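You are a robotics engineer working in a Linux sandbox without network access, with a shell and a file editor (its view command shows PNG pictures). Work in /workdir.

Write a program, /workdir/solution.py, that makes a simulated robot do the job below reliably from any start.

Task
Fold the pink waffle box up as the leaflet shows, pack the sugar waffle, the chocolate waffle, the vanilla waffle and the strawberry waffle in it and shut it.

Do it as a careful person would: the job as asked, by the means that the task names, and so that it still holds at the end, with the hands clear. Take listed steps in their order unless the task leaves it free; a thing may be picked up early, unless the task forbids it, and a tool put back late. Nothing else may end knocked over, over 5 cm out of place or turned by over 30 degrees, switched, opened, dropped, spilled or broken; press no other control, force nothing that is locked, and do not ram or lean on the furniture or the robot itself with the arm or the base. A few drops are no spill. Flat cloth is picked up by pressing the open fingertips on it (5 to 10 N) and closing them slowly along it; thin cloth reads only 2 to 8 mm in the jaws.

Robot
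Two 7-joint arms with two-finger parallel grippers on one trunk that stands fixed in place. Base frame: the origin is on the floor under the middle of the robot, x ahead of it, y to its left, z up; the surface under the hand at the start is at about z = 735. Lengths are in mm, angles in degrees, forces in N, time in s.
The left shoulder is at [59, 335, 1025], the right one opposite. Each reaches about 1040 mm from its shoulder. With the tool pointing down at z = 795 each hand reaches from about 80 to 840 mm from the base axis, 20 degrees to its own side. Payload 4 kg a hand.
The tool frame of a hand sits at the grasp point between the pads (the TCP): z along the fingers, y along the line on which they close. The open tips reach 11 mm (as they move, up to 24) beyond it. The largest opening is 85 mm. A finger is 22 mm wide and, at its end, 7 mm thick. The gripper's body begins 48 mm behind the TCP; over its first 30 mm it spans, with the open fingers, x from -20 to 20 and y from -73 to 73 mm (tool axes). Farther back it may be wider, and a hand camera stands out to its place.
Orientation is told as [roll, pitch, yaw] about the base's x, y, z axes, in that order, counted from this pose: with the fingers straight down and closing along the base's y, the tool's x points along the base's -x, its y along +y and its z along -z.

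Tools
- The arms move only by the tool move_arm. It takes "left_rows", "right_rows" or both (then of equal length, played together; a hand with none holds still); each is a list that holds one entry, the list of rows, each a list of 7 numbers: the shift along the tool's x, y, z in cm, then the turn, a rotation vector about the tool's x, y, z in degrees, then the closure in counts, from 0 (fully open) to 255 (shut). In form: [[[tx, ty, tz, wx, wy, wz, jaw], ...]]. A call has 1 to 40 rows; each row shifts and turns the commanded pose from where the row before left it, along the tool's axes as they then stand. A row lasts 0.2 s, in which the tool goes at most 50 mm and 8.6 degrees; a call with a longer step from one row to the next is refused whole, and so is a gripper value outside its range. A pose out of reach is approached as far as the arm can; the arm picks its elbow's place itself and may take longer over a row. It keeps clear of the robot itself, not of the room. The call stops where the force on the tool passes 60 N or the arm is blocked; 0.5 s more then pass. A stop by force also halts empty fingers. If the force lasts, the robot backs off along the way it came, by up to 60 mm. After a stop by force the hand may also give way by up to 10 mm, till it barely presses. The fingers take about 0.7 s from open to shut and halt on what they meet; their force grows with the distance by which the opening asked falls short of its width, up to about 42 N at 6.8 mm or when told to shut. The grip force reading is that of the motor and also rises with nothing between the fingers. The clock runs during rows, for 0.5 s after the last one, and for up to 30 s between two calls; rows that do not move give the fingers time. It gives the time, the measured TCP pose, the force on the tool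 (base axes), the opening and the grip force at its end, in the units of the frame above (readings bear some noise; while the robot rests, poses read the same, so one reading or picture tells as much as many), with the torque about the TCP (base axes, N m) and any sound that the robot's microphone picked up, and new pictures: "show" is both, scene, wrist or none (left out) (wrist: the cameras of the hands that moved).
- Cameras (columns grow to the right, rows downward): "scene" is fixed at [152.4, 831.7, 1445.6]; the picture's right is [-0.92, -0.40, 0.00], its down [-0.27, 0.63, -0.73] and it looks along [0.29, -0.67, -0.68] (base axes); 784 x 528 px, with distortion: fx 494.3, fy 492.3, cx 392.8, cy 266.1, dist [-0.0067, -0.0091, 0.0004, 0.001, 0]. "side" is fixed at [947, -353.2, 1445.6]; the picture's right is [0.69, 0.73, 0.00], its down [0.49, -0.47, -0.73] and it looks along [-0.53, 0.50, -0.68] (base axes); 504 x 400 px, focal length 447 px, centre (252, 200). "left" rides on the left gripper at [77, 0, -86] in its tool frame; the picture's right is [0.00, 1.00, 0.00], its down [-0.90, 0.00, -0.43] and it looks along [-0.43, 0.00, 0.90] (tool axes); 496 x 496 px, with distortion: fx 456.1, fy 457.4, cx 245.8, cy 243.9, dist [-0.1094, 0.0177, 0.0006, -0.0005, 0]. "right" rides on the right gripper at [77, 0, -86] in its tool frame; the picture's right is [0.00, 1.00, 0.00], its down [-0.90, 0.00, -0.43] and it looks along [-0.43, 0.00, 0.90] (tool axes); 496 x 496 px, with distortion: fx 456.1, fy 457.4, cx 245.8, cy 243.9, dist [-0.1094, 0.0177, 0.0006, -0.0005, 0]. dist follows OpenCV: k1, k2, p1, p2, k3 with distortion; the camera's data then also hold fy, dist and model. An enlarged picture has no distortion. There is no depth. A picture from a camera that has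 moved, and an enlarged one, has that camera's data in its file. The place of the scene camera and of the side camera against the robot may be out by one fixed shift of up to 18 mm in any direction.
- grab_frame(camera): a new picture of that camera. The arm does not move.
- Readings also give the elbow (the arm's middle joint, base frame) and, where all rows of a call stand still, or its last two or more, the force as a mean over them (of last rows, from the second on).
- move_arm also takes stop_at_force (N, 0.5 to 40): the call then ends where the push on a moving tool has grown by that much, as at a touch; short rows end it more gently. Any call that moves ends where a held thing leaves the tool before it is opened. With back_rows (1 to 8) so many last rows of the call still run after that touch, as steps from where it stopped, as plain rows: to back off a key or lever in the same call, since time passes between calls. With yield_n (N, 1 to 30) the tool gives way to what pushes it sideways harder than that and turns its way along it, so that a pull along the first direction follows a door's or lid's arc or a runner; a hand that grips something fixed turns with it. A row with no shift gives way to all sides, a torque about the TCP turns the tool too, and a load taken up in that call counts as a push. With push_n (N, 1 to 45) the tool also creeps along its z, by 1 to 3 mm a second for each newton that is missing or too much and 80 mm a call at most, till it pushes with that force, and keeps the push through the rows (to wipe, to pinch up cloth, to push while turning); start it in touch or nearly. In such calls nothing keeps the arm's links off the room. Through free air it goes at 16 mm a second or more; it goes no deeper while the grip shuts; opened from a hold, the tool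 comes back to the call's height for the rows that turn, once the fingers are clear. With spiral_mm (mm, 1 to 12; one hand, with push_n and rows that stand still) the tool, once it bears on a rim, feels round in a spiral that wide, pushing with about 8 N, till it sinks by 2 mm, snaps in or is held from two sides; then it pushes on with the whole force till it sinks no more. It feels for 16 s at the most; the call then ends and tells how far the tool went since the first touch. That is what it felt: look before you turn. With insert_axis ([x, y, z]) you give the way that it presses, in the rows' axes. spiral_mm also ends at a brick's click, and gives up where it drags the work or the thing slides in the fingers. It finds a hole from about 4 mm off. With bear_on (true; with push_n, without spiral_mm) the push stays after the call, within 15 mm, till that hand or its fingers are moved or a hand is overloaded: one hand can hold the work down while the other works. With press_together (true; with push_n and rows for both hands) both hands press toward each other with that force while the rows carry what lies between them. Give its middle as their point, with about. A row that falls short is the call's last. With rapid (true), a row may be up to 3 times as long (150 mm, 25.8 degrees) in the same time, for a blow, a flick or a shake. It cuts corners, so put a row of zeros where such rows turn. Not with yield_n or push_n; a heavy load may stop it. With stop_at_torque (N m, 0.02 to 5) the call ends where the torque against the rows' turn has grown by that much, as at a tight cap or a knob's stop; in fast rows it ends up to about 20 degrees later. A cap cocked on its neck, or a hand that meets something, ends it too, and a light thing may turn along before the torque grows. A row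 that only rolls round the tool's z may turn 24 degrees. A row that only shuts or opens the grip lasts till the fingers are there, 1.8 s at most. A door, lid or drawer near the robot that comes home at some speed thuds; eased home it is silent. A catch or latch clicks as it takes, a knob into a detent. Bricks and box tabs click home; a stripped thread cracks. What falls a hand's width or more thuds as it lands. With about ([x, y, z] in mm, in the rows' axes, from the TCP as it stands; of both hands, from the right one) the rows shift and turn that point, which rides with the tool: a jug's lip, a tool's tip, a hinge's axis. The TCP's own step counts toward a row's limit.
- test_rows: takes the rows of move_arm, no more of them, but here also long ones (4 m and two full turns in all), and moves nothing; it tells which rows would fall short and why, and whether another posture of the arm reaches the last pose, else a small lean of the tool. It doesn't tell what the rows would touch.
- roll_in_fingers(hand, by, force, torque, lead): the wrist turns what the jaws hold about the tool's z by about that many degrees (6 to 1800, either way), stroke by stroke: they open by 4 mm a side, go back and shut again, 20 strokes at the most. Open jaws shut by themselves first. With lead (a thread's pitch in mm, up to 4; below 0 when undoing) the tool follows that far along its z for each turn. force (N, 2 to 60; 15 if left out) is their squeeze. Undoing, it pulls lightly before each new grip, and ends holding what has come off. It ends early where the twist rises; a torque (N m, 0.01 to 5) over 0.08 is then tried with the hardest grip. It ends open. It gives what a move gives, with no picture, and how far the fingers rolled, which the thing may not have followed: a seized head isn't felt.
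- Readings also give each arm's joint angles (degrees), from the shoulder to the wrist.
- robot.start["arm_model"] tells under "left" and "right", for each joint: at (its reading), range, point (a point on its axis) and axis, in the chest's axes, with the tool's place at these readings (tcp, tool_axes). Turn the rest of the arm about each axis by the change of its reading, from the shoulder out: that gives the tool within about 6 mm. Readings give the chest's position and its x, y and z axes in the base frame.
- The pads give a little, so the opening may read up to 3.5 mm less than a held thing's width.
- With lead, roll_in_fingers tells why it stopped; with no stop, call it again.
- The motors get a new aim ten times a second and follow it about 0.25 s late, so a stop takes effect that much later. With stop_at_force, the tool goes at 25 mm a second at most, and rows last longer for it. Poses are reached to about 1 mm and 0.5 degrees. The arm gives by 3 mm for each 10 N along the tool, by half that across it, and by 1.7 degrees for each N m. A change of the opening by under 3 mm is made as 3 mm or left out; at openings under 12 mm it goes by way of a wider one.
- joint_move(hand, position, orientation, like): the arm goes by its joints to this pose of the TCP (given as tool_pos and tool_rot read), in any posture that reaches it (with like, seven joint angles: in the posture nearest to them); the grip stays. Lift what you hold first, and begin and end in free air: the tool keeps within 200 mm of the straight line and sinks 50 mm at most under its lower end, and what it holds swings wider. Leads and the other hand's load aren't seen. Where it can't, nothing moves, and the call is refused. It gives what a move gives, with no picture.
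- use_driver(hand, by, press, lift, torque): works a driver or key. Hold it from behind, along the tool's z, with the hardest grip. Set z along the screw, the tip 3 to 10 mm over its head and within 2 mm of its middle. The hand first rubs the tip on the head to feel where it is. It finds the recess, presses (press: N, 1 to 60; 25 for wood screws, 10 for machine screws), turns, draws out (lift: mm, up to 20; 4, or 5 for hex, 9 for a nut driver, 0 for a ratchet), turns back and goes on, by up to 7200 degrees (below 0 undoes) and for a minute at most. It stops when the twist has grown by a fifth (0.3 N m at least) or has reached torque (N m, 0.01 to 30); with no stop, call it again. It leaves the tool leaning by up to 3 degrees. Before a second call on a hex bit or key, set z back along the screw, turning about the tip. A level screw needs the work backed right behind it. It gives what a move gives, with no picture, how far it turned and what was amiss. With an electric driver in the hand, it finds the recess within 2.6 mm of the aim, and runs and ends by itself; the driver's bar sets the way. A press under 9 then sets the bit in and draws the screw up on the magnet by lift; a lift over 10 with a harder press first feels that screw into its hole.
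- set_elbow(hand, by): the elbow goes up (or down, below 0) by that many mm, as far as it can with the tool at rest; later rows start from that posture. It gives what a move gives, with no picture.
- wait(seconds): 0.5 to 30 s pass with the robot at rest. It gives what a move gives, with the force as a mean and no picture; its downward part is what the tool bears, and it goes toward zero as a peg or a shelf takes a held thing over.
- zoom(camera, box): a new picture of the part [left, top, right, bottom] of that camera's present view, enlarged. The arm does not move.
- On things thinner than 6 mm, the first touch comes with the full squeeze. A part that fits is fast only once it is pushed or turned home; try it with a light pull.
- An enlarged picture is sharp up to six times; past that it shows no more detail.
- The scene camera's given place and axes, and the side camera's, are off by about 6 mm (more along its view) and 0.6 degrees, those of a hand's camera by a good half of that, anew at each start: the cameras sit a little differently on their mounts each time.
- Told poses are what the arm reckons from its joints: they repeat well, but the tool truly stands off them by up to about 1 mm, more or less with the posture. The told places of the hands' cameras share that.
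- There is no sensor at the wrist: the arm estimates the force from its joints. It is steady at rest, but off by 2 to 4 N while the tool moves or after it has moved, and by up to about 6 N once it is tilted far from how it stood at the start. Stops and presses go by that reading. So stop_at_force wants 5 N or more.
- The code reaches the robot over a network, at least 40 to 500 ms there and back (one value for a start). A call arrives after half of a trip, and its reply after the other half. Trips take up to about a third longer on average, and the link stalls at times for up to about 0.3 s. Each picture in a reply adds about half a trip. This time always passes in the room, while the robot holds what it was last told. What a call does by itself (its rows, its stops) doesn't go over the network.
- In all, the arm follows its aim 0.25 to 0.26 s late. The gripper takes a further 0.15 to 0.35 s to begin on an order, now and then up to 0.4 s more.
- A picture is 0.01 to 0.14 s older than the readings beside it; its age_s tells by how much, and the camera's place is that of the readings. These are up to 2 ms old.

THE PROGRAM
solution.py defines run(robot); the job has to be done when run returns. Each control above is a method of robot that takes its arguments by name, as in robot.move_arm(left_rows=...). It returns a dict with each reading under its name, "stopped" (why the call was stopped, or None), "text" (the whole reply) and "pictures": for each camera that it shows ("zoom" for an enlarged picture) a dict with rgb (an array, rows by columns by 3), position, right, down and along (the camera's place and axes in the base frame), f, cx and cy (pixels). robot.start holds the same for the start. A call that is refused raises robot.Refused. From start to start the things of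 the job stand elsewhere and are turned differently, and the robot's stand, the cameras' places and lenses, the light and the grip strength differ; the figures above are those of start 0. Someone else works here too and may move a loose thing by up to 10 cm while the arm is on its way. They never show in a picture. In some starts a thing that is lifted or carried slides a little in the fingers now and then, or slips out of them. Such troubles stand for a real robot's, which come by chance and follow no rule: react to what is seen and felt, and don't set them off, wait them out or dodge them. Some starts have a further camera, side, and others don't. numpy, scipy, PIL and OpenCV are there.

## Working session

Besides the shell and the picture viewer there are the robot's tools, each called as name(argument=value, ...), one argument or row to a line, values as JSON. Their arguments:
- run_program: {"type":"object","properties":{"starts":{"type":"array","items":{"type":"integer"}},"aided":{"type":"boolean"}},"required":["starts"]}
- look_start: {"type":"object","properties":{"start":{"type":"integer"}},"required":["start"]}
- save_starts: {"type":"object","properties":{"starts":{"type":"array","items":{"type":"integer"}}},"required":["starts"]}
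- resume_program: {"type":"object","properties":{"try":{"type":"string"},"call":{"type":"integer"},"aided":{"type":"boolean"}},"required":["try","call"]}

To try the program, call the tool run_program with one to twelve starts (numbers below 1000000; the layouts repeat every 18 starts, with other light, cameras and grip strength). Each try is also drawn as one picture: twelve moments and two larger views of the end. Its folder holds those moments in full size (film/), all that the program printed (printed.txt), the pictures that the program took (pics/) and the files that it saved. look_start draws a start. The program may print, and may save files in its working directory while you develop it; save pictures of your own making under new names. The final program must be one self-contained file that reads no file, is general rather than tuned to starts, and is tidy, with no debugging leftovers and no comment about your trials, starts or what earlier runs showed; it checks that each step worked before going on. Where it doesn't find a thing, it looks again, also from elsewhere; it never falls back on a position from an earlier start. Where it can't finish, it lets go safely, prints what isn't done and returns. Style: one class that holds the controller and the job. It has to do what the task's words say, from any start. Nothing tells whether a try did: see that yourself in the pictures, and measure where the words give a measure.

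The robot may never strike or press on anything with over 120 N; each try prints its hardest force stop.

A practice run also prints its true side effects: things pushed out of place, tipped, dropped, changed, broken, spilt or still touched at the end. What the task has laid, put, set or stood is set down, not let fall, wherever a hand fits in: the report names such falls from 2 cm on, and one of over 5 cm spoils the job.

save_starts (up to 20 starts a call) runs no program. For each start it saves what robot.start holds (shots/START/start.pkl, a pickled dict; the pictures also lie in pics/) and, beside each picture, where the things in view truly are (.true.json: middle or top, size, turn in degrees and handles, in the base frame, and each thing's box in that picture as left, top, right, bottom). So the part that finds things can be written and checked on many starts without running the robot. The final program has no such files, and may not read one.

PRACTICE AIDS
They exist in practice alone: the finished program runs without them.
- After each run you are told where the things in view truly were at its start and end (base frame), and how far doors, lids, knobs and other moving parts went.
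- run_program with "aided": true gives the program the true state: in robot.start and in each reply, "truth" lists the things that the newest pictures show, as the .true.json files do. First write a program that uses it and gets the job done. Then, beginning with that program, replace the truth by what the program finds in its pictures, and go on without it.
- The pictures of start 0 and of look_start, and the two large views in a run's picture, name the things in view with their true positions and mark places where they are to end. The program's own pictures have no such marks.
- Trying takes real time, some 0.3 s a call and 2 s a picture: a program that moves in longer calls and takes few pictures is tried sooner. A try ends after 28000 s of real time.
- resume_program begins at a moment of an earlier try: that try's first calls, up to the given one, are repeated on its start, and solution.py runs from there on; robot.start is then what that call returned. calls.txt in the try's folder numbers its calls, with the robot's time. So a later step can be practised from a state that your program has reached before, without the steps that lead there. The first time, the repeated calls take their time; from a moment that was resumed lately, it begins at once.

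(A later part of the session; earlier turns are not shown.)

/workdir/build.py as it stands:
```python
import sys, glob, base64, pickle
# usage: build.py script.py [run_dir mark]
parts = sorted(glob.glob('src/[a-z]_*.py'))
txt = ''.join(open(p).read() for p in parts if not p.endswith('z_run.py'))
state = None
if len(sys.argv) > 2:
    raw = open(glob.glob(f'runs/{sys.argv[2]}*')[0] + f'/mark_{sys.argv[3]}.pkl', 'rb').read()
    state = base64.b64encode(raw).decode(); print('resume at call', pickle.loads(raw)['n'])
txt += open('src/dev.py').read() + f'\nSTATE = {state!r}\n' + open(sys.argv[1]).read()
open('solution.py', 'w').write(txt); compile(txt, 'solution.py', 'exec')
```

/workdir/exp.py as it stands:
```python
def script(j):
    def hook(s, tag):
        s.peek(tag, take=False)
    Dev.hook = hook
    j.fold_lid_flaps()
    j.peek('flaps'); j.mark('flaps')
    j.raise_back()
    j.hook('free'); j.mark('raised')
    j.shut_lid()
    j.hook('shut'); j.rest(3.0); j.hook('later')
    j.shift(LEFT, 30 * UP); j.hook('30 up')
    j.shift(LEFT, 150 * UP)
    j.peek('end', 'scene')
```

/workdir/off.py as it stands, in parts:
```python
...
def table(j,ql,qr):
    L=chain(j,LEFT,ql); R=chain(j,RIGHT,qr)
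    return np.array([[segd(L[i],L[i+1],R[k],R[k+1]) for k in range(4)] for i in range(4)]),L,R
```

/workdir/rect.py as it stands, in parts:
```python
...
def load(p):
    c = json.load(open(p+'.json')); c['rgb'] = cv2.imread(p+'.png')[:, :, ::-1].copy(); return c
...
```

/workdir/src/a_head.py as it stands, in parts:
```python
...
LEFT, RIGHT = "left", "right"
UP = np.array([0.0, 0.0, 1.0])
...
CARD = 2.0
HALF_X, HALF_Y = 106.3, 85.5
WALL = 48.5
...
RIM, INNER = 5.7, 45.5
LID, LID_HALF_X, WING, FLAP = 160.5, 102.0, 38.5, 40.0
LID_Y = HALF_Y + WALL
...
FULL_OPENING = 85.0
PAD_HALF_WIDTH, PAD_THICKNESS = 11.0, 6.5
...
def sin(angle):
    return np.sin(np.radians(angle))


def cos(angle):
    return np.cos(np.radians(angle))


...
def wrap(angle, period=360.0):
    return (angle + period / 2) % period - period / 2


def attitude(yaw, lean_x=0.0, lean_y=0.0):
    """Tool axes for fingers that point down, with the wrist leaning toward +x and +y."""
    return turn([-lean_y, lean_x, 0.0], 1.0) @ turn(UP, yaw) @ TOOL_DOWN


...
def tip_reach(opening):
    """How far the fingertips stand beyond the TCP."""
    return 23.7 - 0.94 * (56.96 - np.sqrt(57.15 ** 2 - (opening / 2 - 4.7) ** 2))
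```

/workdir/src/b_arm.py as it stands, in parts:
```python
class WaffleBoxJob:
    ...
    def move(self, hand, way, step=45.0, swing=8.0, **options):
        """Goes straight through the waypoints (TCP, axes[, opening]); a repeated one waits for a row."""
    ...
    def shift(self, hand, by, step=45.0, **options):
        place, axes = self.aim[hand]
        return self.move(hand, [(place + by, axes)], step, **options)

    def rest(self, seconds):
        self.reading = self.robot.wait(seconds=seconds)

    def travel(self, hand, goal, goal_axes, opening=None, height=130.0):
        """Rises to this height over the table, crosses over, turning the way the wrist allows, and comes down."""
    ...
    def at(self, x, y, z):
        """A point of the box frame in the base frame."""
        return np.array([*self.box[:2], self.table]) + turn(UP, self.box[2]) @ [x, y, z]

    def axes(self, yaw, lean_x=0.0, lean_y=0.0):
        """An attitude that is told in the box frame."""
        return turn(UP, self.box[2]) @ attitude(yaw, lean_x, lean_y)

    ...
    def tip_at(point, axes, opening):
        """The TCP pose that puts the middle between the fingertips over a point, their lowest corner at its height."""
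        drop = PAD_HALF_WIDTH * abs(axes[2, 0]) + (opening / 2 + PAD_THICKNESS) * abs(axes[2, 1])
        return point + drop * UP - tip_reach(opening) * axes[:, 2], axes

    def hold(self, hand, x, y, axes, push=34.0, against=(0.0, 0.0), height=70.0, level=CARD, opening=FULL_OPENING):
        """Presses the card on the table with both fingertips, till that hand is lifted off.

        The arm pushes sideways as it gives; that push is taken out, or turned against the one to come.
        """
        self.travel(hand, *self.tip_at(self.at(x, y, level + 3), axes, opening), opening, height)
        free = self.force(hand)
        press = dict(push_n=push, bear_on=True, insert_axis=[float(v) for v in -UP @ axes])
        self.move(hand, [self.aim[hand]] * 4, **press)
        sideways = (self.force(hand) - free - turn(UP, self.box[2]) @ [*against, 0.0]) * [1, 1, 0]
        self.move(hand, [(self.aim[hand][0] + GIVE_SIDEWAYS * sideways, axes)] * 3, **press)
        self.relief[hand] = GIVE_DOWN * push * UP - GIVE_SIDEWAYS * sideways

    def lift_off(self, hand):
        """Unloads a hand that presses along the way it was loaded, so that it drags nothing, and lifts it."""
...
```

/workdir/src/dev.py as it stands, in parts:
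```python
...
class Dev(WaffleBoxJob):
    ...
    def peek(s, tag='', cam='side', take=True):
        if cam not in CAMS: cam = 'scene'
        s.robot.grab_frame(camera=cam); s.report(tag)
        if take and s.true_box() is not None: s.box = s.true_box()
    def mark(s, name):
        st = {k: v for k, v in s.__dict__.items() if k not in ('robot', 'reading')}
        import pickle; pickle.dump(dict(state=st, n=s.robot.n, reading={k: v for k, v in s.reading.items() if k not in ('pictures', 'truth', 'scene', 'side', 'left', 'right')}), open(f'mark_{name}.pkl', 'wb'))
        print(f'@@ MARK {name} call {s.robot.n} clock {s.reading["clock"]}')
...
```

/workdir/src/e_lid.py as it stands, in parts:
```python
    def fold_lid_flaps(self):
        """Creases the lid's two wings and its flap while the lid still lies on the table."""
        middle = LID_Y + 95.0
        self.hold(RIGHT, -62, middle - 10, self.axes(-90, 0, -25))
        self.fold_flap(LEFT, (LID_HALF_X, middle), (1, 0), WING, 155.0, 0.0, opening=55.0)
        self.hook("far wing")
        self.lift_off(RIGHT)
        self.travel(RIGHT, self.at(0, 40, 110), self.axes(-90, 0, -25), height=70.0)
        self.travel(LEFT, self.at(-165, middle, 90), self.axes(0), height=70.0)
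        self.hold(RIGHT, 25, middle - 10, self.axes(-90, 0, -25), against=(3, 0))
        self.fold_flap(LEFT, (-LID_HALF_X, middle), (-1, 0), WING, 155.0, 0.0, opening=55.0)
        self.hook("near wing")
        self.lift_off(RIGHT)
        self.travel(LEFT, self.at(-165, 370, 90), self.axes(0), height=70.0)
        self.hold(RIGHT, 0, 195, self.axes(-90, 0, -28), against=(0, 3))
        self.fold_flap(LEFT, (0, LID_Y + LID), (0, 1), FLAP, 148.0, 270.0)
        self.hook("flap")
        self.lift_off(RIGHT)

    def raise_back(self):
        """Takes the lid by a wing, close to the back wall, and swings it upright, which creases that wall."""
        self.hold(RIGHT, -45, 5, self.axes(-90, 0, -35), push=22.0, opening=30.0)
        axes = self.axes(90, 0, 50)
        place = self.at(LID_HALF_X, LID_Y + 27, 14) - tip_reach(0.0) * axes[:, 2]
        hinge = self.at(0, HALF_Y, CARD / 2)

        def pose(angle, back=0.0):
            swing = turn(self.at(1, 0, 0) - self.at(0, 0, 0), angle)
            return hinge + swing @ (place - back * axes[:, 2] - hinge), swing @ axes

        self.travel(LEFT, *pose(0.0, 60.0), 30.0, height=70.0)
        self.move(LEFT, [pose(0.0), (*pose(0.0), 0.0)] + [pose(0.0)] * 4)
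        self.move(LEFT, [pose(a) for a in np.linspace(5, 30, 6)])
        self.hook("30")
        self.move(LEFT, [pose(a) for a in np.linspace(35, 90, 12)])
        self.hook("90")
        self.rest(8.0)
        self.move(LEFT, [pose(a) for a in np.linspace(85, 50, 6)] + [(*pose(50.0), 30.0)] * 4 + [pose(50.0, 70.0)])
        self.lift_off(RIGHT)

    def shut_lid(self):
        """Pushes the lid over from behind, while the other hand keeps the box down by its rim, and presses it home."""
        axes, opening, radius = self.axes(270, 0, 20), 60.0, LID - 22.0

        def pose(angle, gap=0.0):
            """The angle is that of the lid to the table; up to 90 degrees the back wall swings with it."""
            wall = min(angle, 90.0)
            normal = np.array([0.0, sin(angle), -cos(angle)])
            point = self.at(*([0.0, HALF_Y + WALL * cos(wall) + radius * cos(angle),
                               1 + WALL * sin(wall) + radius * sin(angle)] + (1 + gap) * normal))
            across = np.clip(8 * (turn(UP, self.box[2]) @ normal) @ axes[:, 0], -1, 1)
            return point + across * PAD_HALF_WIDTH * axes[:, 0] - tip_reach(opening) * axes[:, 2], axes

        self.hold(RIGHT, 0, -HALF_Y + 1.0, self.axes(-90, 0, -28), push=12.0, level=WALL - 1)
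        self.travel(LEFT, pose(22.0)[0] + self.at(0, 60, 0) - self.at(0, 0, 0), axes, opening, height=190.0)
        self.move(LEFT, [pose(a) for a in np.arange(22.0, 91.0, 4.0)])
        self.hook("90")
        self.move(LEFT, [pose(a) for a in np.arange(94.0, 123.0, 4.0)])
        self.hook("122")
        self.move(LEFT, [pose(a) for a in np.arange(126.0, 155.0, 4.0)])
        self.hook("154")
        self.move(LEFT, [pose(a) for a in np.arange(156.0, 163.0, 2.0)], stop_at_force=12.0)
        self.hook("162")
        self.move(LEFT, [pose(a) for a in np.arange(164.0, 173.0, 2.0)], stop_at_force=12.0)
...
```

View /workdir/view/a.png

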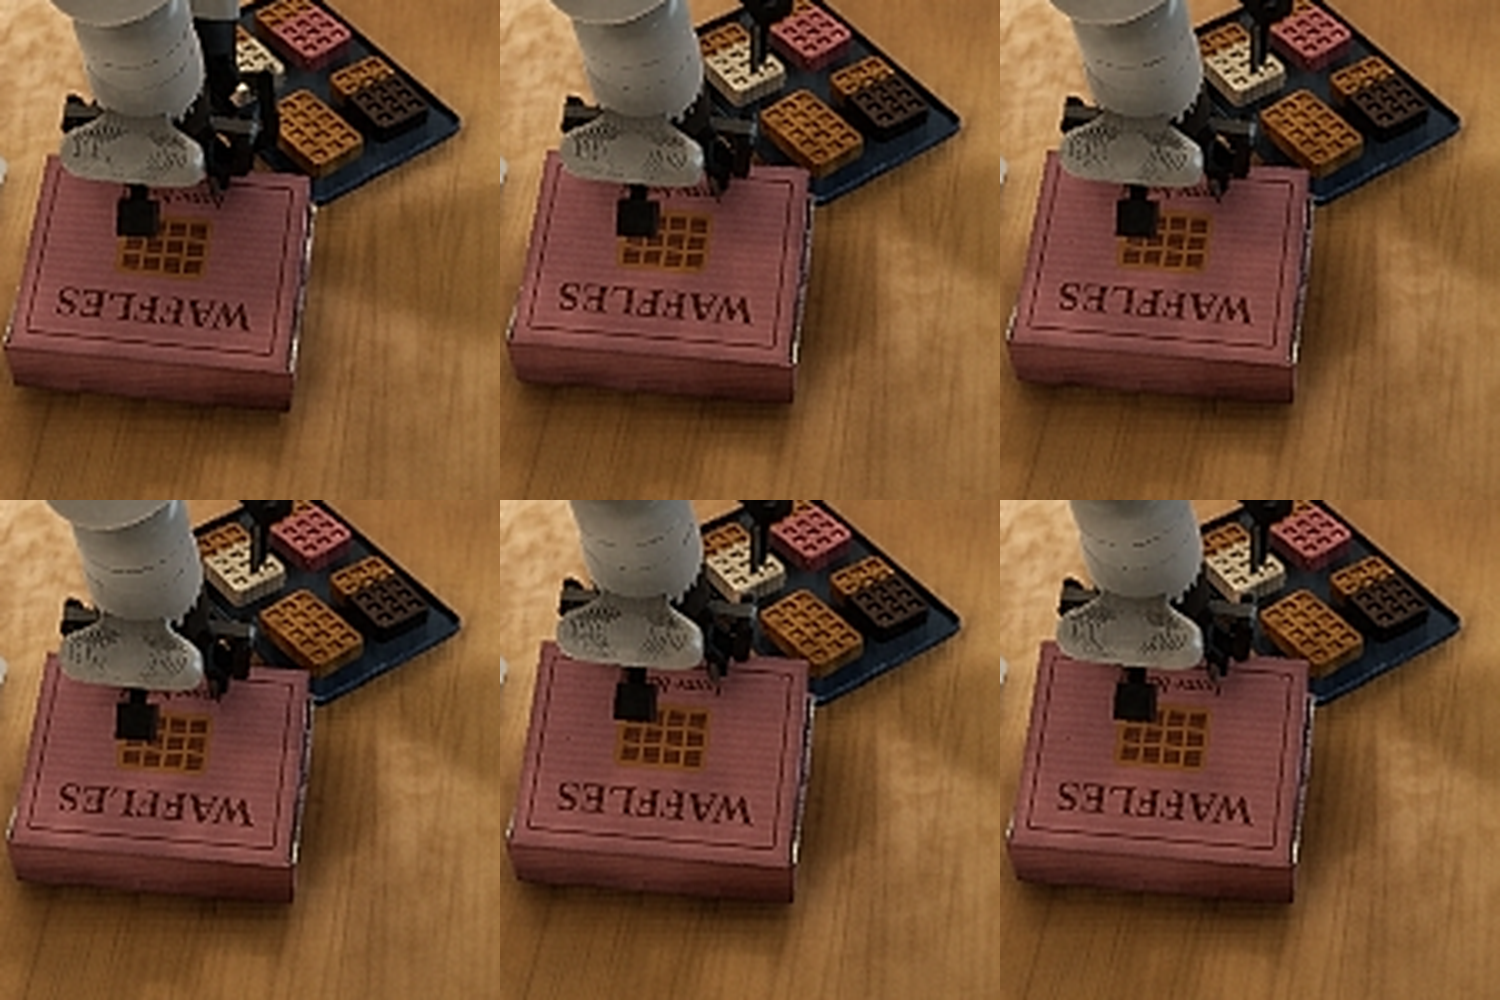

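```bash
cd /workdir && python3 - <<'E'
s=open('src/e_lid.py').read()
s=s.replace("self.hold(RIGHT, -45, 5, self.axes(-90, 0, -35), push=22.0, opening=30.0)","self.hold(RIGHT, -22, 5, self.axes(-90, 0, -38), push=22.0)")
s=s.replace("self.axes(270, 0, 20), 60.0, LID - 22.0","self.axes(270, 0, 35), 60.0, 110.0")
s=s.replace("self.move(LEFT, [pose(a) for a in np.arange(22.0, 91.0, 4.0)])","self.move(LEFT, [pose(a) for a in np.arange(22.0, 91.0, 4.0)])")
open('src/e_lid.py','w').write(s)
s=open('src/b_arm.py').read()
s=s.replace(", level=CARD, opening=FULL_OPENING):",", level=CARD):").replace("axes, opening), opening, height)","axes, FULL_OPENING), FULL_OPENING, height)")
open('src/b_arm.py','w').write(s)
E
sed -n '/def shut_lid/,$p' src/e_lid.py
```

```text
    def shut_lid(self):
        """Pushes the lid over from behind, while the other hand keeps the box down by its rim, and presses it home."""
        axes, opening, radius = self.axes(270, 0, 35), 60.0, 110.0

        def pose(angle, gap=0.0):
            """The angle is that of the lid to the table; up to 90 degrees the back wall swings with it."""
            wall = min(angle, 90.0)
            normal = np.array([0.0, sin(angle), -cos(angle)])
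            point = self.at(*([0.0, HALF_Y + WALL * cos(wall) + radius * cos(angle),
                               1 + WALL * sin(wall) + radius * sin(angle)] + (1 + gap) * normal))
            across = np.clip(8 * (turn(UP, self.box[2]) @ normal) @ axes[:, 0], -1, 1)
            return point + across * PAD_HALF_WIDTH * axes[:, 0] - tip_reach(opening) * axes[:, 2], axes

        self.hold(RIGHT, 0, -HALF_Y + 1.0, self.axes(-90, 0, -28), push=12.0, level=WALL - 1)
        self.travel(LEFT, pose(22.0)[0] + self.at(0, 60, 0) - self.at(0, 0, 0), axes, opening, height=190.0)
        self.move(LEFT, [pose(a) for a in np.arange(22.0, 91.0, 4.0)])
        self.hook("90")
        self.move(LEFT, [pose(a) for a in np.arange(94.0, 123.0, 4.0)])
        self.hook("122")
        self.move(LEFT, [pose(a) for a in np.arange(126.0, 155.0, 4.0)])
        self.hook("154")
        self.move(LEFT, [pose(a) for a in np.arange(156.0, 163.0, 2.0)], stop_at_force=12.0)
        self.hook("162")
        self.move(LEFT, [pose(a) for a in np.arange(164.0, 173.0, 2.0)], stop_at_force=12.0)
        self.hook("172")
        self.lift_off(RIGHT)
        self.shift(RIGHT, self.at(0, -90, 30) - self.at(0, 0, 0))
        self.hook("alone")
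        self.move(LEFT, [pose(a) for a in np.arange(174.0, 181.0, 2.0)] + [pose(180.0, -8.0)], step=4.0, stop_at_force=12.0)
        self.hook("down")
        self.shift(LEFT, -10 * UP, step=2.5)
        self.hook("harder")
        self.rest(4.0)
        self.lift_off(LEFT)
```

```bash
cd /workdir && python3 - <<'E'
s=open('src/e_lid.py').read()
s=s.replace("axes, opening, radius = self.axes(270, 0, 35), 60.0, 110.0","axes, opening = self.axes(270, 0, 35), 60.0")
s=s.replace("            wall = min(angle, 90.0)\n","            wall, radius = min(angle, 90.0), np.interp(angle, [70, 130], [138.0, 110.0])\n")
open('src/e_lid.py','w').write(s)
s=open('exp.py').read()
s=s.replace("""    j.fold_lid_flaps()
    j.peek('flaps'); j.mark('flaps')
""","")
open('exp.py','w').write(s)
E
python3 build.py exp.py 027 flaps
```

```text
resume at call 135
```

resume_program(
  try="027_start1",
  call=135,
  aided=true,
)

```text
start 1: the program ran to its end; ended at 371 s after 43 calls; force stops 0; side effects: none; picture: runs/028_start1/film.png
truly, at the start (base frame, mm): pink waffle box middle [380.0, 149.0, 736.0], turned -6.0 degrees; sugar waffle middle [392.0, -152.0, 749.0], turned 135.0 degrees; pink waffle box inside top [380.0, 150.0, 737.0], turned -6.0 degrees; chocolate waffle middle [336.0, -204.0, 749.0], turned 130.0 degrees; vanilla waffle middle [470.0, -235.0, 749.0], turned 132.0 degrees; strawberry waffle middle [415.0, -287.0, 749.0], turned 136.0 degrees; pink waffle box right side middle [510.0, 136.0, 736.0], turned to 0.0 degrees (shut 90.0, open 0.0); waffle box leaflet middle [738.0, 118.0, 868.0], turned -92.0 degrees; pink waffle box right front ear middle [498.0, 24.0, 736.0], turned to -0.0 degrees (shut 90.0, open 0.0); pink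 waffle box right back ear middle [521.0, 244.0, 736.0], turned to 0.0 degrees (shut 90.0, open 0.0); pink waffle box front wall middle [368.0, 39.0, 736.0], turned to -0.0 degrees (shut 90.0, open 0.0); pink waffle box wall top middle [366.0, 13.0, 736.0], turned to -0.0 degrees (shut 90.0, open 0.0); pink waffle box back wall middle [391.0, 258.0, 736.0], turned to -0.0 degrees (shut 90.0, open 0.0); pink waffle box inner wall middle [363.0, -14.0, 736.0], turned to -0.0 degrees (shut 90.0, open 0.0); pink waffle box right lid wing middle [523.0, 354.0, 736.0], turned to 0.0 degrees (shut 90.0, open 0.0); waffle tray middle [403.0, -219.0, 741.0], turned 43.0 degrees
truly, at the end (base frame, mm): pink waffle box middle [482.0, 52.0, 736.0], turned 0.0 degrees; sugar waffle middle [392.0, -152.0, 749.0], turned 135.0 degrees; pink waffle box inside top [482.0, 53.0, 737.0], turned 0.0 degrees; chocolate waffle middle [336.0, -204.0, 749.0], turned 130.0 degrees; vanilla waffle middle [470.0, -235.0, 749.0], turned 132.0 degrees; strawberry waffle middle [415.0, -287.0, 749.0], turned 136.0 degrees; pink waffle box wall top middle [482.0, -31.0, 785.0], turned to 84.2 degrees (shut 90.0, open 0.0); pink waffle box lid flap middle [482.0, 7.0, 873.0], turned to 89.6 degrees (shut 90.0, open 0.0); pink waffle box front wall middle [482.0, -34.0, 761.0], turned to 89.4 degrees (shut 90.0, open 0.0); pink waffle box inner wall middle [482.0, -28.0, 762.0], turned to 94.9 degrees (shut 90.0, open 0.0); waffle tray middle [403.0, -219.0, 741.0], turned 43.0 degrees; pink waffle box lid middle [482.0, 82.0, 837.0], turned to 58.2 degrees (shut 90.0, open 0.0); pink waffle box right lid wing middle [585.0, 67.0, 824.0], turned to 89.4 degrees (shut 90.0, open 0.0); pink waffle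 box left lid wing middle [380.0, 67.0, 824.0], turned to 90.5 degrees (shut 90.0, open 0.0); pink waffle box right side middle [589.0, 52.0, 761.0], turned to 89.8 degrees (shut 90.0, open 0.0); pink waffle box left side middle [376.0, 52.0, 761.0], turned to 89.3 degrees (shut 90.0, open 0.0)
truly, parts that move: pink waffle box right side turns from 90 (shut) to 0 (open) degrees: 0 at the start, 0 to 89.9 on the way, 89.8 at the end; pink waffle box right front ear turns from 90 (shut) to 0 (open) degrees: -0 at the start, -0 to -0 on the way, -0 at the end; pink waffle box right back ear turns from 90 (shut) to 0 (open) degrees: 0 at the start, 0 to 89.5 on the way, 89.1 at the end; pink waffle box front wall turns from 90 (shut) to 0 (open) degrees: -0 at the start, -0 to 89.5 on the way, 89.4 at the end; pink waffle box wall top turns from 90 (shut) to 0 (open) degrees: -0 at the start, -0 to 84.2 on the way, 84.2 at the end; pink waffle box back wall turns from 90 (shut) to 0 (open) degrees: -0 at the start, -0.2 to 90.5 on the way, 85.7 at the end; pink waffle box inner wall turns from 90 (shut) to 0 (open) degrees: -0 at the start, -0 to 94.9 on the way, 94.9 at the end; pink waffle box right lid wing turns from 90 (shut) to 0 (open) degrees: 0 at the start, 0 to 151.3 on the way, 89.4 at the end
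iw=94.9 llw=90.6 ls=89.0 lid=72.3 lf=100.6 rlw=89.4 rs=89.8 wt=84.2
#161 352s l tip [  1.2 -32.9  71.1] lag [-1.3  0.6  1. ] att [-90.1   0.1  34.8] F [0.6 0.2 4.1] w60.0 g0.0 q [ 20  41   6 108 -66  42 -52] 
== 172 #162 box [482.2  51.2   0. ] est-true [-0.1  0.4  0.2] tilt 0 bw=90.5 fw=89.4 iw=94.9 llw=90.6 ls=89.0 lid=82.4 lf=104.7 rlw=89.4 rs=89.8 wt=84.2
#163 353s r tip [ -0.3 -84.6  78.1] lag [0.4 0.1 9.8] att [-90.2  -0.4 -28. ] F [ 0.5  1.6 -0.8] w85.2 g0.0 q [-11  50 -48 105  21  27  51] 
#164 355s r tip [  -0.5 -175.3  108. ] lag [0.2 0.7 0.1] att [-90.2  -0.4 -28. ] F [ 0.6  2.7 -0.1] w85.2 g0.0 q [-27  48 -56 108  20  34  60] 
== alone #165 box [482.   52.2  -0. ] est-true [ 0.1 -0.6  0.2] tilt 0 bw=90.4 fw=89.4 iw=94.9 llw=90.6 ls=89.0 lid=83.1 lf=95.0 rlw=89.4 rs=89.8 wt=84.2
#166 357s l tip [  1.8 -33.5  53.1] lag [-1.7 -0.1 -4.3] att [-90.   -0.1  35.1] F [ 1.5 -0.2  4. ] w60.0 g0.5 q [ 19  43   5 108 -68  40 -48] touch
== down #167 box [482.  52.   0.] est-true [ 0.1 -0.4  0.2] tilt 0 bw=90.4 fw=89.4 iw=94.9 llw=90.6 ls=89.3 lid=91.8 lf=89.5 rlw=89.4 rs=89.8 wt=84.2
#168 358s l tip [  2.1 -33.7  52.6] lag [-0.4  0.4 -9.1] att [-90.2   0.1  35.4] F [-0.3  3.2 20.7] w61.6 g5.9 q [ 19  44   4 108 -68  40 -48] 
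== harder #169 box [482.  52.   0.] est-true [ 0.1 -0.4  0.2] tilt 0 bw=90.5 fw=89.4 iw=94.9 llw=90.6 ls=89.3 lid=91.7 lf=89.6 rlw=89.4 rs=89.8 wt=84.2
#171 364s l tip [  1.1 -34.4  68.3] lag [ 0.7  1.  -0.2] att [-89.9  -0.2  35. ] F [1.4 0.5 2.7] w60.0 g0.0 q [ 20  41   6 108 -66  41 -51] stopped in row 4 (left hand): the held thing left the tool; the comman
== shut #172 box [482.2  52.    0. ] est-true [-0.1 -0.4  0.2] tilt 0 bw=87.1 fw=89.4 iw=94.9 llw=90.6 ls=89.4 lid=87.6 lf=90.5 rlw=89.4 rs=89.8 wt=84.2
== later #174 box [482.2  52.    0. ] est-true [-0.1 -0.4  0.2] tilt 0 bw=87.1 fw=89.4 iw=94.9 llw=90.5 ls=89.3 lid=87.6 lf=90.5 rlw=89.4 rs=89.8 wt=84.2
#175 369s l tip [  1.4 -34.4  98. ] lag [-0.3 -0.1  0.3] att [-90.   -0.2  35.1] F [ 1.3 -0.   1.3] w60.0 g0.1 q [ 21  38   7 107 -62  44 -56] 
== 30 up #176 box [482.2  52.    0. ] est-true [-0.1 -0.4  0.2] tilt 0 bw=85.7 fw=89.4 iw=94.9 llw=90.5 ls=89.3 lid=74.9 lf=89.7 rlw=89.4 rs=89.8 wt=84.2
#177 370s l tip [  0.6 -33.6 248.7] lag [ 0.5 -0.8 -0.4] att [-90.   -0.2  34.9] F [ 1.9 -0.4  0.7] w60.0 g0.2 q [ 26  24  13  97 -47  60 -80] 
== end #178 box [482.3  51.9  -0. ] est-true [-0.2 -0.2  0.2] tilt 0 fw=89.4 iw=94.9 llw=90.5 ls=89.3 lid=58.2 lf=89.6 rlw=89.4 rs=89.8 wt=84.2
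```

```bash
cd /workdir && cut -c1-200 runs/028_start1/printed.txt | head -24; grep -n -i "heard" runs/028_start1/texts.txt | head; python3 - <<'E'
import json,glob
for f in sorted(glob.glob('runs/028_start1/pics/*.json'))[-3:]: print(f, open(f).read()[:200])
E
ls runs/028_start1; python3 - <<'E'
import json,glob
seen={}
for f in glob.glob('/workdir/shots/*/pics/*.true.json'):
    for t in json.load(open(f)):
        if 'box ' in t['name'] and t['name'] not in seen: seen[t['name']]=t; print({k:v for k,v in t.items() if k in('name','handles','shut_open','moves')})
E
```

```text
#136 297s r tip [-23.3   5.3  11.6] lag [ 1.3 -0.3  0.2] att [-90.    0.1 -38. ] F [0.6 1.8 0.9] w85.2 g0.0 q [ -3  62 -45 106  22   8  51] 
#137 298s r tip [-22.2   5.3   9.4] lag [ 0.2 -0.3  2.4] att [-89.9  -0.  -37.9] F [-3.2 -4.2 23. ] w85.6 g0.2 q [ -3  63 -45 106  22   8  51] 
#138 300s r tip [-22.4   5.2   9.5] lag [-2.3 -4.4  2.3] att [-89.9  -0.1 -38.4] F [ 0.4  3.8 21.6] w85.6 g0.3 q [ -4  63 -45 106  22   7  52] 
#139 305s l tip [102.6 207.1  52.8] lag [-0.5  0.4  0.2] att [90.2 -0.2 49.9] F [2.5 1.3 2.1] w30.0 g0.1 q [-41  67 -42  82 -11  55 114] 
#140 308s l tip [101.9 160.2  14. ] lag [ 0.1  0.7 -0.1] att [90.1  0.2 50. ] F [0.2 0.3 2.4] w2.4 g27.5 q [-37  70 -41  84 -13  48 115] 
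#141 310s l tip [102.1 144.4  48.2] lag [-0.   0.1  1.7] att [90.1 -0.  19.8] F [-0.5 -0.2 -1.2] w2.4 g27.7 q [-12  48 -23  89  -4  44  88] 
== 30 #142 box [482.   51.4   0.2] est-true [0.1 0.2 0. ] tilt 0 bw=27.7 fw=89.4 iw=94.9 lbe=86.8 ls=88.9 lid=2.5 lf=89.4 rbe=89.0 rlw=89.8 rs=89.8 wt=84.2
#143 313s l tip [102.3  72.6  76.6] lag [-0.4  0.  -0. ] att [ 90.5   0.2 -40.4] F [-3.7  0.8 -0.8] w2.4 g27.4 q [41 67  7 47 24 93 48] 
== 90 #144 box [482.   51.4   0.2] est-true [0.1 0.2 0. ] tilt 0 bw=89.0 fw=89.4 iw=94.9 lbe=89.5 ls=88.9 lid=1.3 rbe=89.5 rlw=89.4 rs=89.8 wt=84.2
#146 326s l tip [102.4 124.1 136.6] lag [-0.4  0.   1.3] att [90.3  0.  -0.1] F [-1.   0.3 -0.3] w30.0 g0.1 q [11 40 -9 78  7 63 68] 
#147 328s r tip [-22.4   5.6  35.7] lag [ 0.4 -0.6 14.3] att [-90.    0.1 -38.1] F [-0.6  0.6 -0.4] w85.2 g0.1 q [ -4  60 -47 106  21  10  50] 
== free #148 box [482.   51.2  -0. ] est-true [0.1 0.4 0.2] tilt 0 bw=38.0 fw=89.4 iw=94.9 lbe=86.9 ls=88.9 rbe=89.1 rlw=89.4 rs=89.8 wt=84.2
@@ MARK raised call 148 clock 328.0
#149 330s r tip [ -0.7 -85.3  56.5] lag [ 0.8  0.8 -0.8] att [-90.   -0.2 -28. ] F [0.  1.2 0. ] w85.2 g0.0 q [-10  52 -47 105  22  24  51] 
#150 331s r tip [ -0.  -84.3  51.9] lag [ 0.1 -0.2  3.8] att [-90.   -0.2 -28.2] F [-1.  -0.7 13.1] w85.6 g1.1 q [-10  53 -46 105  22  24  51] 
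#151 332s r tip [ -0.1 -84.4  51.9] lag [-0.5 -1.4  3.8] att [-90.1  -0.3 -28.3] F [ 0.2  0.5 11.3] w85.6 g0.3 q [-10  53 -46 105  22  23  51] 
#152 339s l tip [  0.6 327.2  62.1] lag [-0.6  0.6  1.5] att [-90.   -0.1  35. ] F [ 1.5 -0.4  1.4] w60.0 g0.0 q [-18  46  19 100 -47  68 -26] 
#153 344s l tip [  0.8  94.8 169.8] lag [-0.8  0.8  2.1] att [-90.   -0.1  34.8] F [0.4 0.6 0.9] w60.0 g0.1 q [ 10  28  15 107 -51  60 -54] 
== 90 #154 box [482.2  51.2   0. ] est-true [-0.1  0.4  0.2] tilt 0 bw=86.2 fw=89.5 iw=94.9 llw=90.6 ls=88.9 lid=5.7 lf=89.4 rlw=89.4 rs=89.8 wt=84.2
#155 346s l tip [  1.1  33.9 138.6] lag [-1.1  1.2  1.6] att [-90.   -0.   34.9] F [1.1 0.4 1.6] w60.0 g0.7 q [ 16  32  12 108 -56  52 -56] 
== 122 #156 box [482.2  51.2   0. ] est-true [-0.1  0.4  0.2] tilt 0 bw=90.5 fw=89.5 iw=94.9 llw=90.6 ls=89.0 lid=32.4 lf=89.4 rlw=89.4 rs=89.8 wt=84.2
#157 349s l tip [  1.2 -23.1 103.2] lag [-1.2  1.2  1.7] att [-90.   -0.1  34.8] F [1.  1.2 2.8] w60.0 g0.6 q [ 21  37   8 107 -61  45 -56] 
== 154 #158 box [482.2  51.2   0. ] est-true [-0.1  0.4  0.2] tilt 0 bw=90.5 fw=89.5 iw=94.9 llw=90.6 ls=89.0 lid=64.8 lf=89.4 rlw=89.4 rs=89.8 wt=84.2
#159 350s l tip [  1.6 -28.5  89.7] lag [-1.6  0.7  1.1] att [-89.9  -0.1  34.8] F [1.7 1.5 4.1] w60.0 g0.7 q [ 21  39   8 107 -63  44 -54] 
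runs/028_start1/pics/217_side.json {"position": [323.7, 679.7, 1553.6], "right": [-0.9924, -0.1232, 0.0], "down": [-0.0998, 0.8035, -0.5868], "along": [0.0723, -0.5824, -0.8097], "f": 382.2, "cx": 252.0, "cy": 200.0, "age_s": 0.021}
runs/028_start1/pics/219_side.json {"position": [323.7, 679.7, 1553.6], "right": [-0.9924, -0.1232, 0.0], "down": [-0.0998, 0.8035, -0.5868], "along": [0.0723, -0.5824, -0.8097], "f": 382.2, "cx": 252.0, "cy": 200.0, "age_s": 0.025}
runs/028_start1/pics/221_scene.json {"position": [-28.1, -375.4, 1554.0], "right": [0.6637, -0.748, 0.0], "down": [-0.592, -0.5253, -0.6113], "along": [0.4572, 0.4057, -0.7914], "f": 694.4, "cx": 392.8, "cy": 266.1, "fy": 691.7, "dist":
calls.txt
film
film.png
log.json
mark_raised.pkl
pics
printed.txt
solution.py
texts.txtTraceback (most recent call last):
  File "<stdin>", line 5, in <module>
TypeError: string indices must be integers, not 'str'
```

```bash
cd /workdir && python3 - <<'E'
s=open('src/e_lid.py').read()
s=s.replace("FLAP, 148.0, 270.0)","FLAP, 103.0, 270.0)")
a=s.index('    def shut_lid(')
s=s[:a]+'''    def lid_pusher(self, angle, gap=0.0):
        """The pose in which the left hand's front finger holds the lid at this angle to the table.

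        Up to 90 degrees the back wall swings with the lid. Toward the end the finger comes straight down,
        and the hand's other finger passes behind the back wall, with this gap.
        """
        lean, opening = 33.0, 76.0
        axes = self.axes(180, 0, lean)
        wall, reach = min(angle, 90.0), opening * cos(lean) - 1.0 - gap
        radius = min(140.0, reach / max(-cos(angle), 1e-6))
        contact = np.array([HALF_Y + WALL * cos(wall) + radius * cos(angle) + sin(angle),
                            CARD / 2 + WALL * sin(wall) + radius * sin(angle) - cos(angle)])
        corner = opening / 2 + PAD_THICKNESS * (angle < 180.0 - lean)
        middle = contact + corner * np.array([cos(lean), -sin(lean)])
        return self.at(0, *middle) - tip_reach(opening) * axes[:, 2], axes, opening

    def flap_pusher(self, lid, slope, radius=28.0):
        """The pose in which the right hand's fingertips hold the flap at this slope, with the lid this far open."""
        lean = 28.0
        axes = self.axes(-90, 0, -lean)
        root = np.array([HALF_Y - LID * cos(lid), CARD / 2 + WALL + LID * sin(lid)])
        contact = root - radius * np.array([cos(slope), sin(slope)]) - [1.0, 0.0]
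        middle = contact - PAD_HALF_WIDTH * np.array([cos(lean), sin(lean)])
        return self.at(0, *middle) - tip_reach(FULL_OPENING) * axes[:, 2], axes

    def shut_lid(self):
        """Brings the lid over, tucks its flap in behind the front wall and presses it home."""
        self.hold(RIGHT, 0, -HALF_Y + 1.0, self.axes(-90, 0, -28), push=12.0, level=WALL - 1)
        place, axes, opening = self.lid_pusher(22.0)
        self.travel(LEFT, place + self.at(0, 50, 0) - self.at(0, 0, 0), axes, opening, height=190.0)
        self.move(LEFT, [self.lid_pusher(a, 4.0) for a in np.arange(22.0, 123.0, 4.0)])
        self.hook("122")
        self.lift_off(RIGHT)
        self.move(RIGHT, [self.flap_pusher(24.0, 10.0, 75.0)])
        self.move(LEFT, [self.lid_pusher(a, 4.0) for a in np.arange(126.0, 157.0, 3.0)] + [self.lid_pusher(156.0)])
        self.hook("156")
        self.move(RIGHT, [self.flap_pusher(24.0, slope) for slope in np.arange(10.0, 61.0, 5.0)])
        self.hook("60")
        self.move(RIGHT, [self.flap_pusher(24.0, slope) for slope in np.arange(65.0, 91.0, 5.0)])
        self.hook("90")
        for lid, radius in ((20.0, 30.0), (16.0, 30.0), (13.0, 24.0), (10.0, 16.0)):
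            self.move(RIGHT, [self.flap_pusher(lid + 2, 88.0, radius - 3)]) if lid == 20.0 else None
            self.move(LEFT, [self.lid_pusher(180.0 - lid)])
            self.move(RIGHT, [self.flap_pusher(lid, 88.0, radius)])
            self.hook(f"lid {lid}")
        self.shift(RIGHT, self.at(0, -70, 30) - self.at(0, 0, 0))
        self.hook("alone")
        self.move(LEFT, [self.lid_pusher(a) for a in np.arange(172.0, 186.0, 2.0)], stop_at_force=12.0)
        self.hook("down")
        self.rest(6.0)
        self.shift(LEFT, self.at(0, 10, 20) - self.at(0, 0, 0), step=5.0)
'''
open('src/e_lid.py','w').write(s)
s=open('src/a_head.py').read()
s=s.replace("160.5, 102.0, 38.5, 40.0","161.5, 102.0, 38.5, 40.0")
open('src/a_head.py','w').write(s)
E
cat > exp.py <<'E'
def script(j):
    def hook(s, tag):
        s.peek(tag, take=False)
    Dev.hook = hook
    j.fold_lid_flaps()
    j.peek('flaps'); j.mark('flaps')
    j.raise_back()
    j.travel(LEFT, j.at(0, 330, 230), j.axes(180), height=200.0)
    j.peek('free'); j.mark('raised')
    W = {'sugar waffle': (392, -152, 135), 'chocolate waffle': (336, -204, 130), 'vanilla waffle': (470, -235, 132), 'strawberry waffle': (415, -287, 136)}
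    for name, (x, y, z) in zip(W, ((46, 40, 12), (-46, 40, 12), (46, -27, 16.5), (-46, -27, 16.5))):
        w = (*W[name], 739.0)
        for attempt in range(3):
            ax = attitude(-45 + wrap(w[2] + 45, 180))
            p = j.tip_at(np.array([*w[:2], w[3] + 10]), ax, 50.0)
            j.travel(RIGHT, *p, 68.0, height=70.0)
            j.move(RIGHT, [(*p, 47.5)])
            try:
                j.travel(RIGHT, *j.tip_at(j.at(x, y, z + 15), j.axes(0), 50.0), height=70.0)
                j.shift(RIGHT, -15 * UP, step=5.0)
                break
            except Trouble:
                j.rest(1.0); j.robot.grab_frame(camera='right'); t = j.robot.truth.get(name)
                if not t: j.robot.grab_frame(camera='scene'); t = j.robot.truth.get(name)
                print('LOST', t); w = (*t['centre'][:2], t['yaw'], t['centre'][2] - 10)
        j.move(RIGHT, [(*j.aim[RIGHT], 58.0)])
        j.shift(RIGHT, 70 * UP)
    j.peek('packed'); j.mark('packed')
    j.shut_lid()
    j.hook('shut'); j.rest(3.0); j.hook('later')
    j.shift(LEFT, 150 * UP); j.hook('up'); j.rest(15.0)
    j.peek('end', 'scene'); j.peek('end')
E
python3 build.py exp.py 023 dragged
```

```text
resume at call 95
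```

resume_program(
  try="023_start1",
  call=95,
  aided=true,
)

```text
start 1: the program ran to its end; ended at 440 s after 120 calls; force stops 0; side effects: none; picture: runs/029_start1/film.png
truly, at the start (base frame, mm): pink waffle box middle [380.0, 149.0, 736.0], turned -6.0 degrees; sugar waffle middle [392.0, -152.0, 749.0], turned 135.0 degrees; pink waffle box inside top [380.0, 150.0, 737.0], turned -6.0 degrees; chocolate waffle middle [336.0, -204.0, 749.0], turned 130.0 degrees; vanilla waffle middle [470.0, -235.0, 749.0], turned 132.0 degrees; strawberry waffle middle [415.0, -287.0, 749.0], turned 136.0 degrees; pink waffle box right side middle [510.0, 136.0, 736.0], turned to 0.0 degrees (shut 90.0, open 0.0); waffle box leaflet middle [738.0, 118.0, 868.0], turned -92.0 degrees; pink waffle box right front ear middle [498.0, 24.0, 736.0], turned to -0.0 degrees (shut 90.0, open 0.0); pink waffle box right back ear middle [521.0, 244.0, 736.0], turned to 0.0 degrees (shut 90.0, open 0.0); pink waffle box front wall middle [368.0, 39.0, 736.0], turned to -0.0 degrees (shut 90.0, open 0.0); pink waffle box wall top middle [366.0, 13.0, 736.0], turned to -0.0 degrees (shut 90.0, open 0.0); pink waffle box back wall middle [391.0, 258.0, 736.0], turned to -0.0 degrees (shut 90.0, open 0.0); pink waffle box inner wall middle [363.0, -14.0, 736.0], turned to -0.0 degrees (shut 90.0, open 0.0); pink waffle box right lid wing middle [523.0, 354.0, 736.0], turned to 0.0 degrees (shut 90.0, open 0.0); waffle tray middle [403.0, -219.0, 741.0], turned 43.0 degrees
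truly, at the end (base frame, mm): pink waffle box wall top middle [481.0, -31.0, 785.0], turned to 84.2 degrees (shut 90.0, open 0.0); pink waffle box front wall middle [481.0, -34.0, 761.0], turned to 89.4 degrees (shut 90.0, open 0.0); pink waffle box inner wall middle [481.0, -28.0, 762.0], turned to 94.9 degrees (shut 90.0, open 0.0); pink waffle box lid flap middle [481.0, -24.0, 758.0], turned to 85.1 degrees (shut 90.0, open 0.0); waffle tray middle [403.0, -219.0, 741.0], turned 43.0 degrees; pink waffle box lid middle [481.0, 58.0, 782.0], turned to 94.7 degrees (shut 90.0, open 0.0); pink waffle box back wall middle [481.0, 138.0, 761.0], turned to 87.6 degrees (shut 90.0, open 0.0); pink waffle box right side middle [588.0, 52.0, 761.0], turned to 89.8 degrees (shut 90.0, open 0.0); pink waffle box right lid wing middle [584.0, 55.0, 762.0], turned to 89.6 degrees (shut 90.0, open 0.0); pink waffle box left side middle [375.0, 52.0, 761.0], turned to 89.6 degrees (shut 90.0, open 0.0); pink waffle box left lid wing middle [379.0, 56.0, 762.0], turned to 90.4 degrees (shut 90.0, open 0.0); waffle box leaflet middle [753.0, 118.0, 868.0], turned -92.0 degrees
truly, parts that move: pink waffle box right side turns from 90 (shut) to 0 (open) degrees: 0 at the start, 0 to 89.9 on the way, 89.8 at the end; pink waffle box right front ear turns from 90 (shut) to 0 (open) degrees: -0 at the start, -0 to -0 on the way, -0 at the end; pink waffle box right back ear turns from 90 (shut) to 0 (open) degrees: 0 at the start, 0 to 90 on the way, 89.4 at the end; pink waffle box front wall turns from 90 (shut) to 0 (open) degrees: -0 at the start, -0 to 89.5 on the way, 89.4 at the end; pink waffle box wall top turns from 90 (shut) to 0 (open) degrees: -0 at the start, -0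 to 84.2 on the way, 84.2 at the end; pink waffle box back wall turns from 90 (shut) to 0 (open) degrees: -0 at the start, -0.2 to 90.5 on the way, 87.6 at the end; pink waffle box inner wall turns from 90 (shut) to 0 (open) degrees: -0 at the start, -0 to 94.9 on the way, 94.9 at the end; pink waffle box right lid wing turns from 90 (shut) to 0 (open) degrees: 0 at the start, 0 to 152.3 on the way, 89.6 at the end
1] F [0.2 2.8 5.3] w76.3 g2.4 q [  0  43  -9 111 -53  34  40] 
#197 406s r tip [ -0.1 -83.7  56.4] lag [0.1 0.3 0.3] att [-90.   -0.2 -28.1] F [-0.2 -0.6  0.9] w85.2 g0.3 q [-10  52 -46 105  21  24  52] 
== lid 13.0 #198 box [481.2  52.3  -0.1] est-true [ 0.6 -0.1  0.1] tilt 0 bw=86.3 fw=89.4 iw=94.9 lbe=89.3 llw=90.5 lid=80.1 lf=95.3 rbe=89.4 rlw=89.7 rs=89.8 wt=84.2
#199 407s l tip [ 0.3 55.5 43.1] lag [-0.3 -0.6 -2. ] att [-180.    -0.    33.2] F [1.9 2.6 6.3] w76.8 g3.3 q [  0  44  -9 111 -53  34  41] 
#200 408s r tip [  0.  -85.1  56.1] lag [-0.   0.3  0.3] att [-90.   -0.2 -28.1] F [-0.9 -0.2 -0.3] w85.2 g0.4 q [-10  52 -46 105  21  24  52] 
== lid 10.0 #201 box [481.2  52.3  -0.1] est-true [ 0.6 -0.1  0.1] tilt 0 bw=86.5 fw=89.4 iw=94.9 lbe=89.3 llw=90.5 lid=81.9 lf=91.8 rbe=89.4 rlw=89.7 rs=89.8 wt=84.2
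#202 409s r tip [  -0.6 -154.2   86.5] lag [ 0.7 -0.6 -0.1] att [-89.9  -0.3 -28.2] F [-1.2  1.3 -0.7] w85.2 g0.1 q [-23  50 -52 108  20  29  58] 
== alone #203 box [481.2  52.3  -0.1] est-true [ 0.6 -0.1  0.1] tilt 0 bw=86.6 fw=89.4 iw=94.9 lbe=89.3 llw=90.5 lid=82.3 lf=91.8 rbe=89.4 rlw=89.7 rs=89.8 wt=84.2
#204 411s l tip [-0.1 53.5 26.2] lag [ 0.1  1.  -0.7] att [179.9   0.1  33.4] F [ 1.4 -0.6  5. ] w76.3 g2.0 q [ -1  46 -11 111 -55  32  44] 
== down #205 box [481.2  51.7   0.1] est-true [ 0.6  0.5 -0.1] tilt 0 bw=87.6 fw=89.4 iw=94.9 lbe=89.6 llw=90.4 lid=94.6 lf=85.1 rbe=89.4 rlw=89.6 rs=89.8 wt=84.2
#207 419s l tip [-0.  64.7 44.5] lag [ 0.  -0.1  0.9] att [-180.     0.1   33.1] F [ 0.8 -1.   0.6] w76.0 g0.0 q [ -1  44  -9 111 -52  35  41] 
== shut #208 box [481.2  51.7   0.1] est-true [ 0.6  0.5 -0.1] tilt 0 bw=87.6 fw=89.4 iw=94.9 lbe=89.5 llw=90.4 lid=94.7 lf=85.1 rbe=89.4 rlw=89.6 rs=89.8 wt=84.2
== later #210 box [481.2  51.7   0.1] est-true [ 0.6  0.5 -0.1] tilt 0 bw=87.6 fw=89.4 iw=94.9 lbe=89.5 llw=90.4 lid=94.7 lf=85.1 rbe=89.4 rlw=89.6 rs=89.8 wt=84.2
#211 424s l tip [ -0.4  65.2 195.3] lag [ 0.4 -0.6  0.1] att [180.   0.  33.] F [ 1.5 -0.7  1.2] w76.0 g0.0 q [  3  26  -3 104 -40  54  20] 
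== up #212 box [481.2  51.7   0.1] est-true [ 0.6  0.5 -0.1] tilt 0 bw=87.6 fw=89.4 iw=94.9 lbe=89.5 lid=94.7 lf=85.1 rbe=89.4 rlw=89.6 rs=89.8 wt=84.2
== end #214 box [481.2  51.8   0. ] est-true [ 0.6  0.4 -0. ] tilt 0 bw=87.6 fw=89.4 iw=94.9 llw=90.4 ls=89.6 lid=94.7 lf=85.1 rlw=89.6 rs=89.8 wt=84.2
== end #215 box [481.2  51.8   0. ] est-true [0. 0. 0.] tilt 0 bw=87.6 fw=89.4 iw=94.9 llw=90.4 ls=89.6 lid=94.7 lf=85.1 rlw=89.6 rs=89.8 wt=84.2
```

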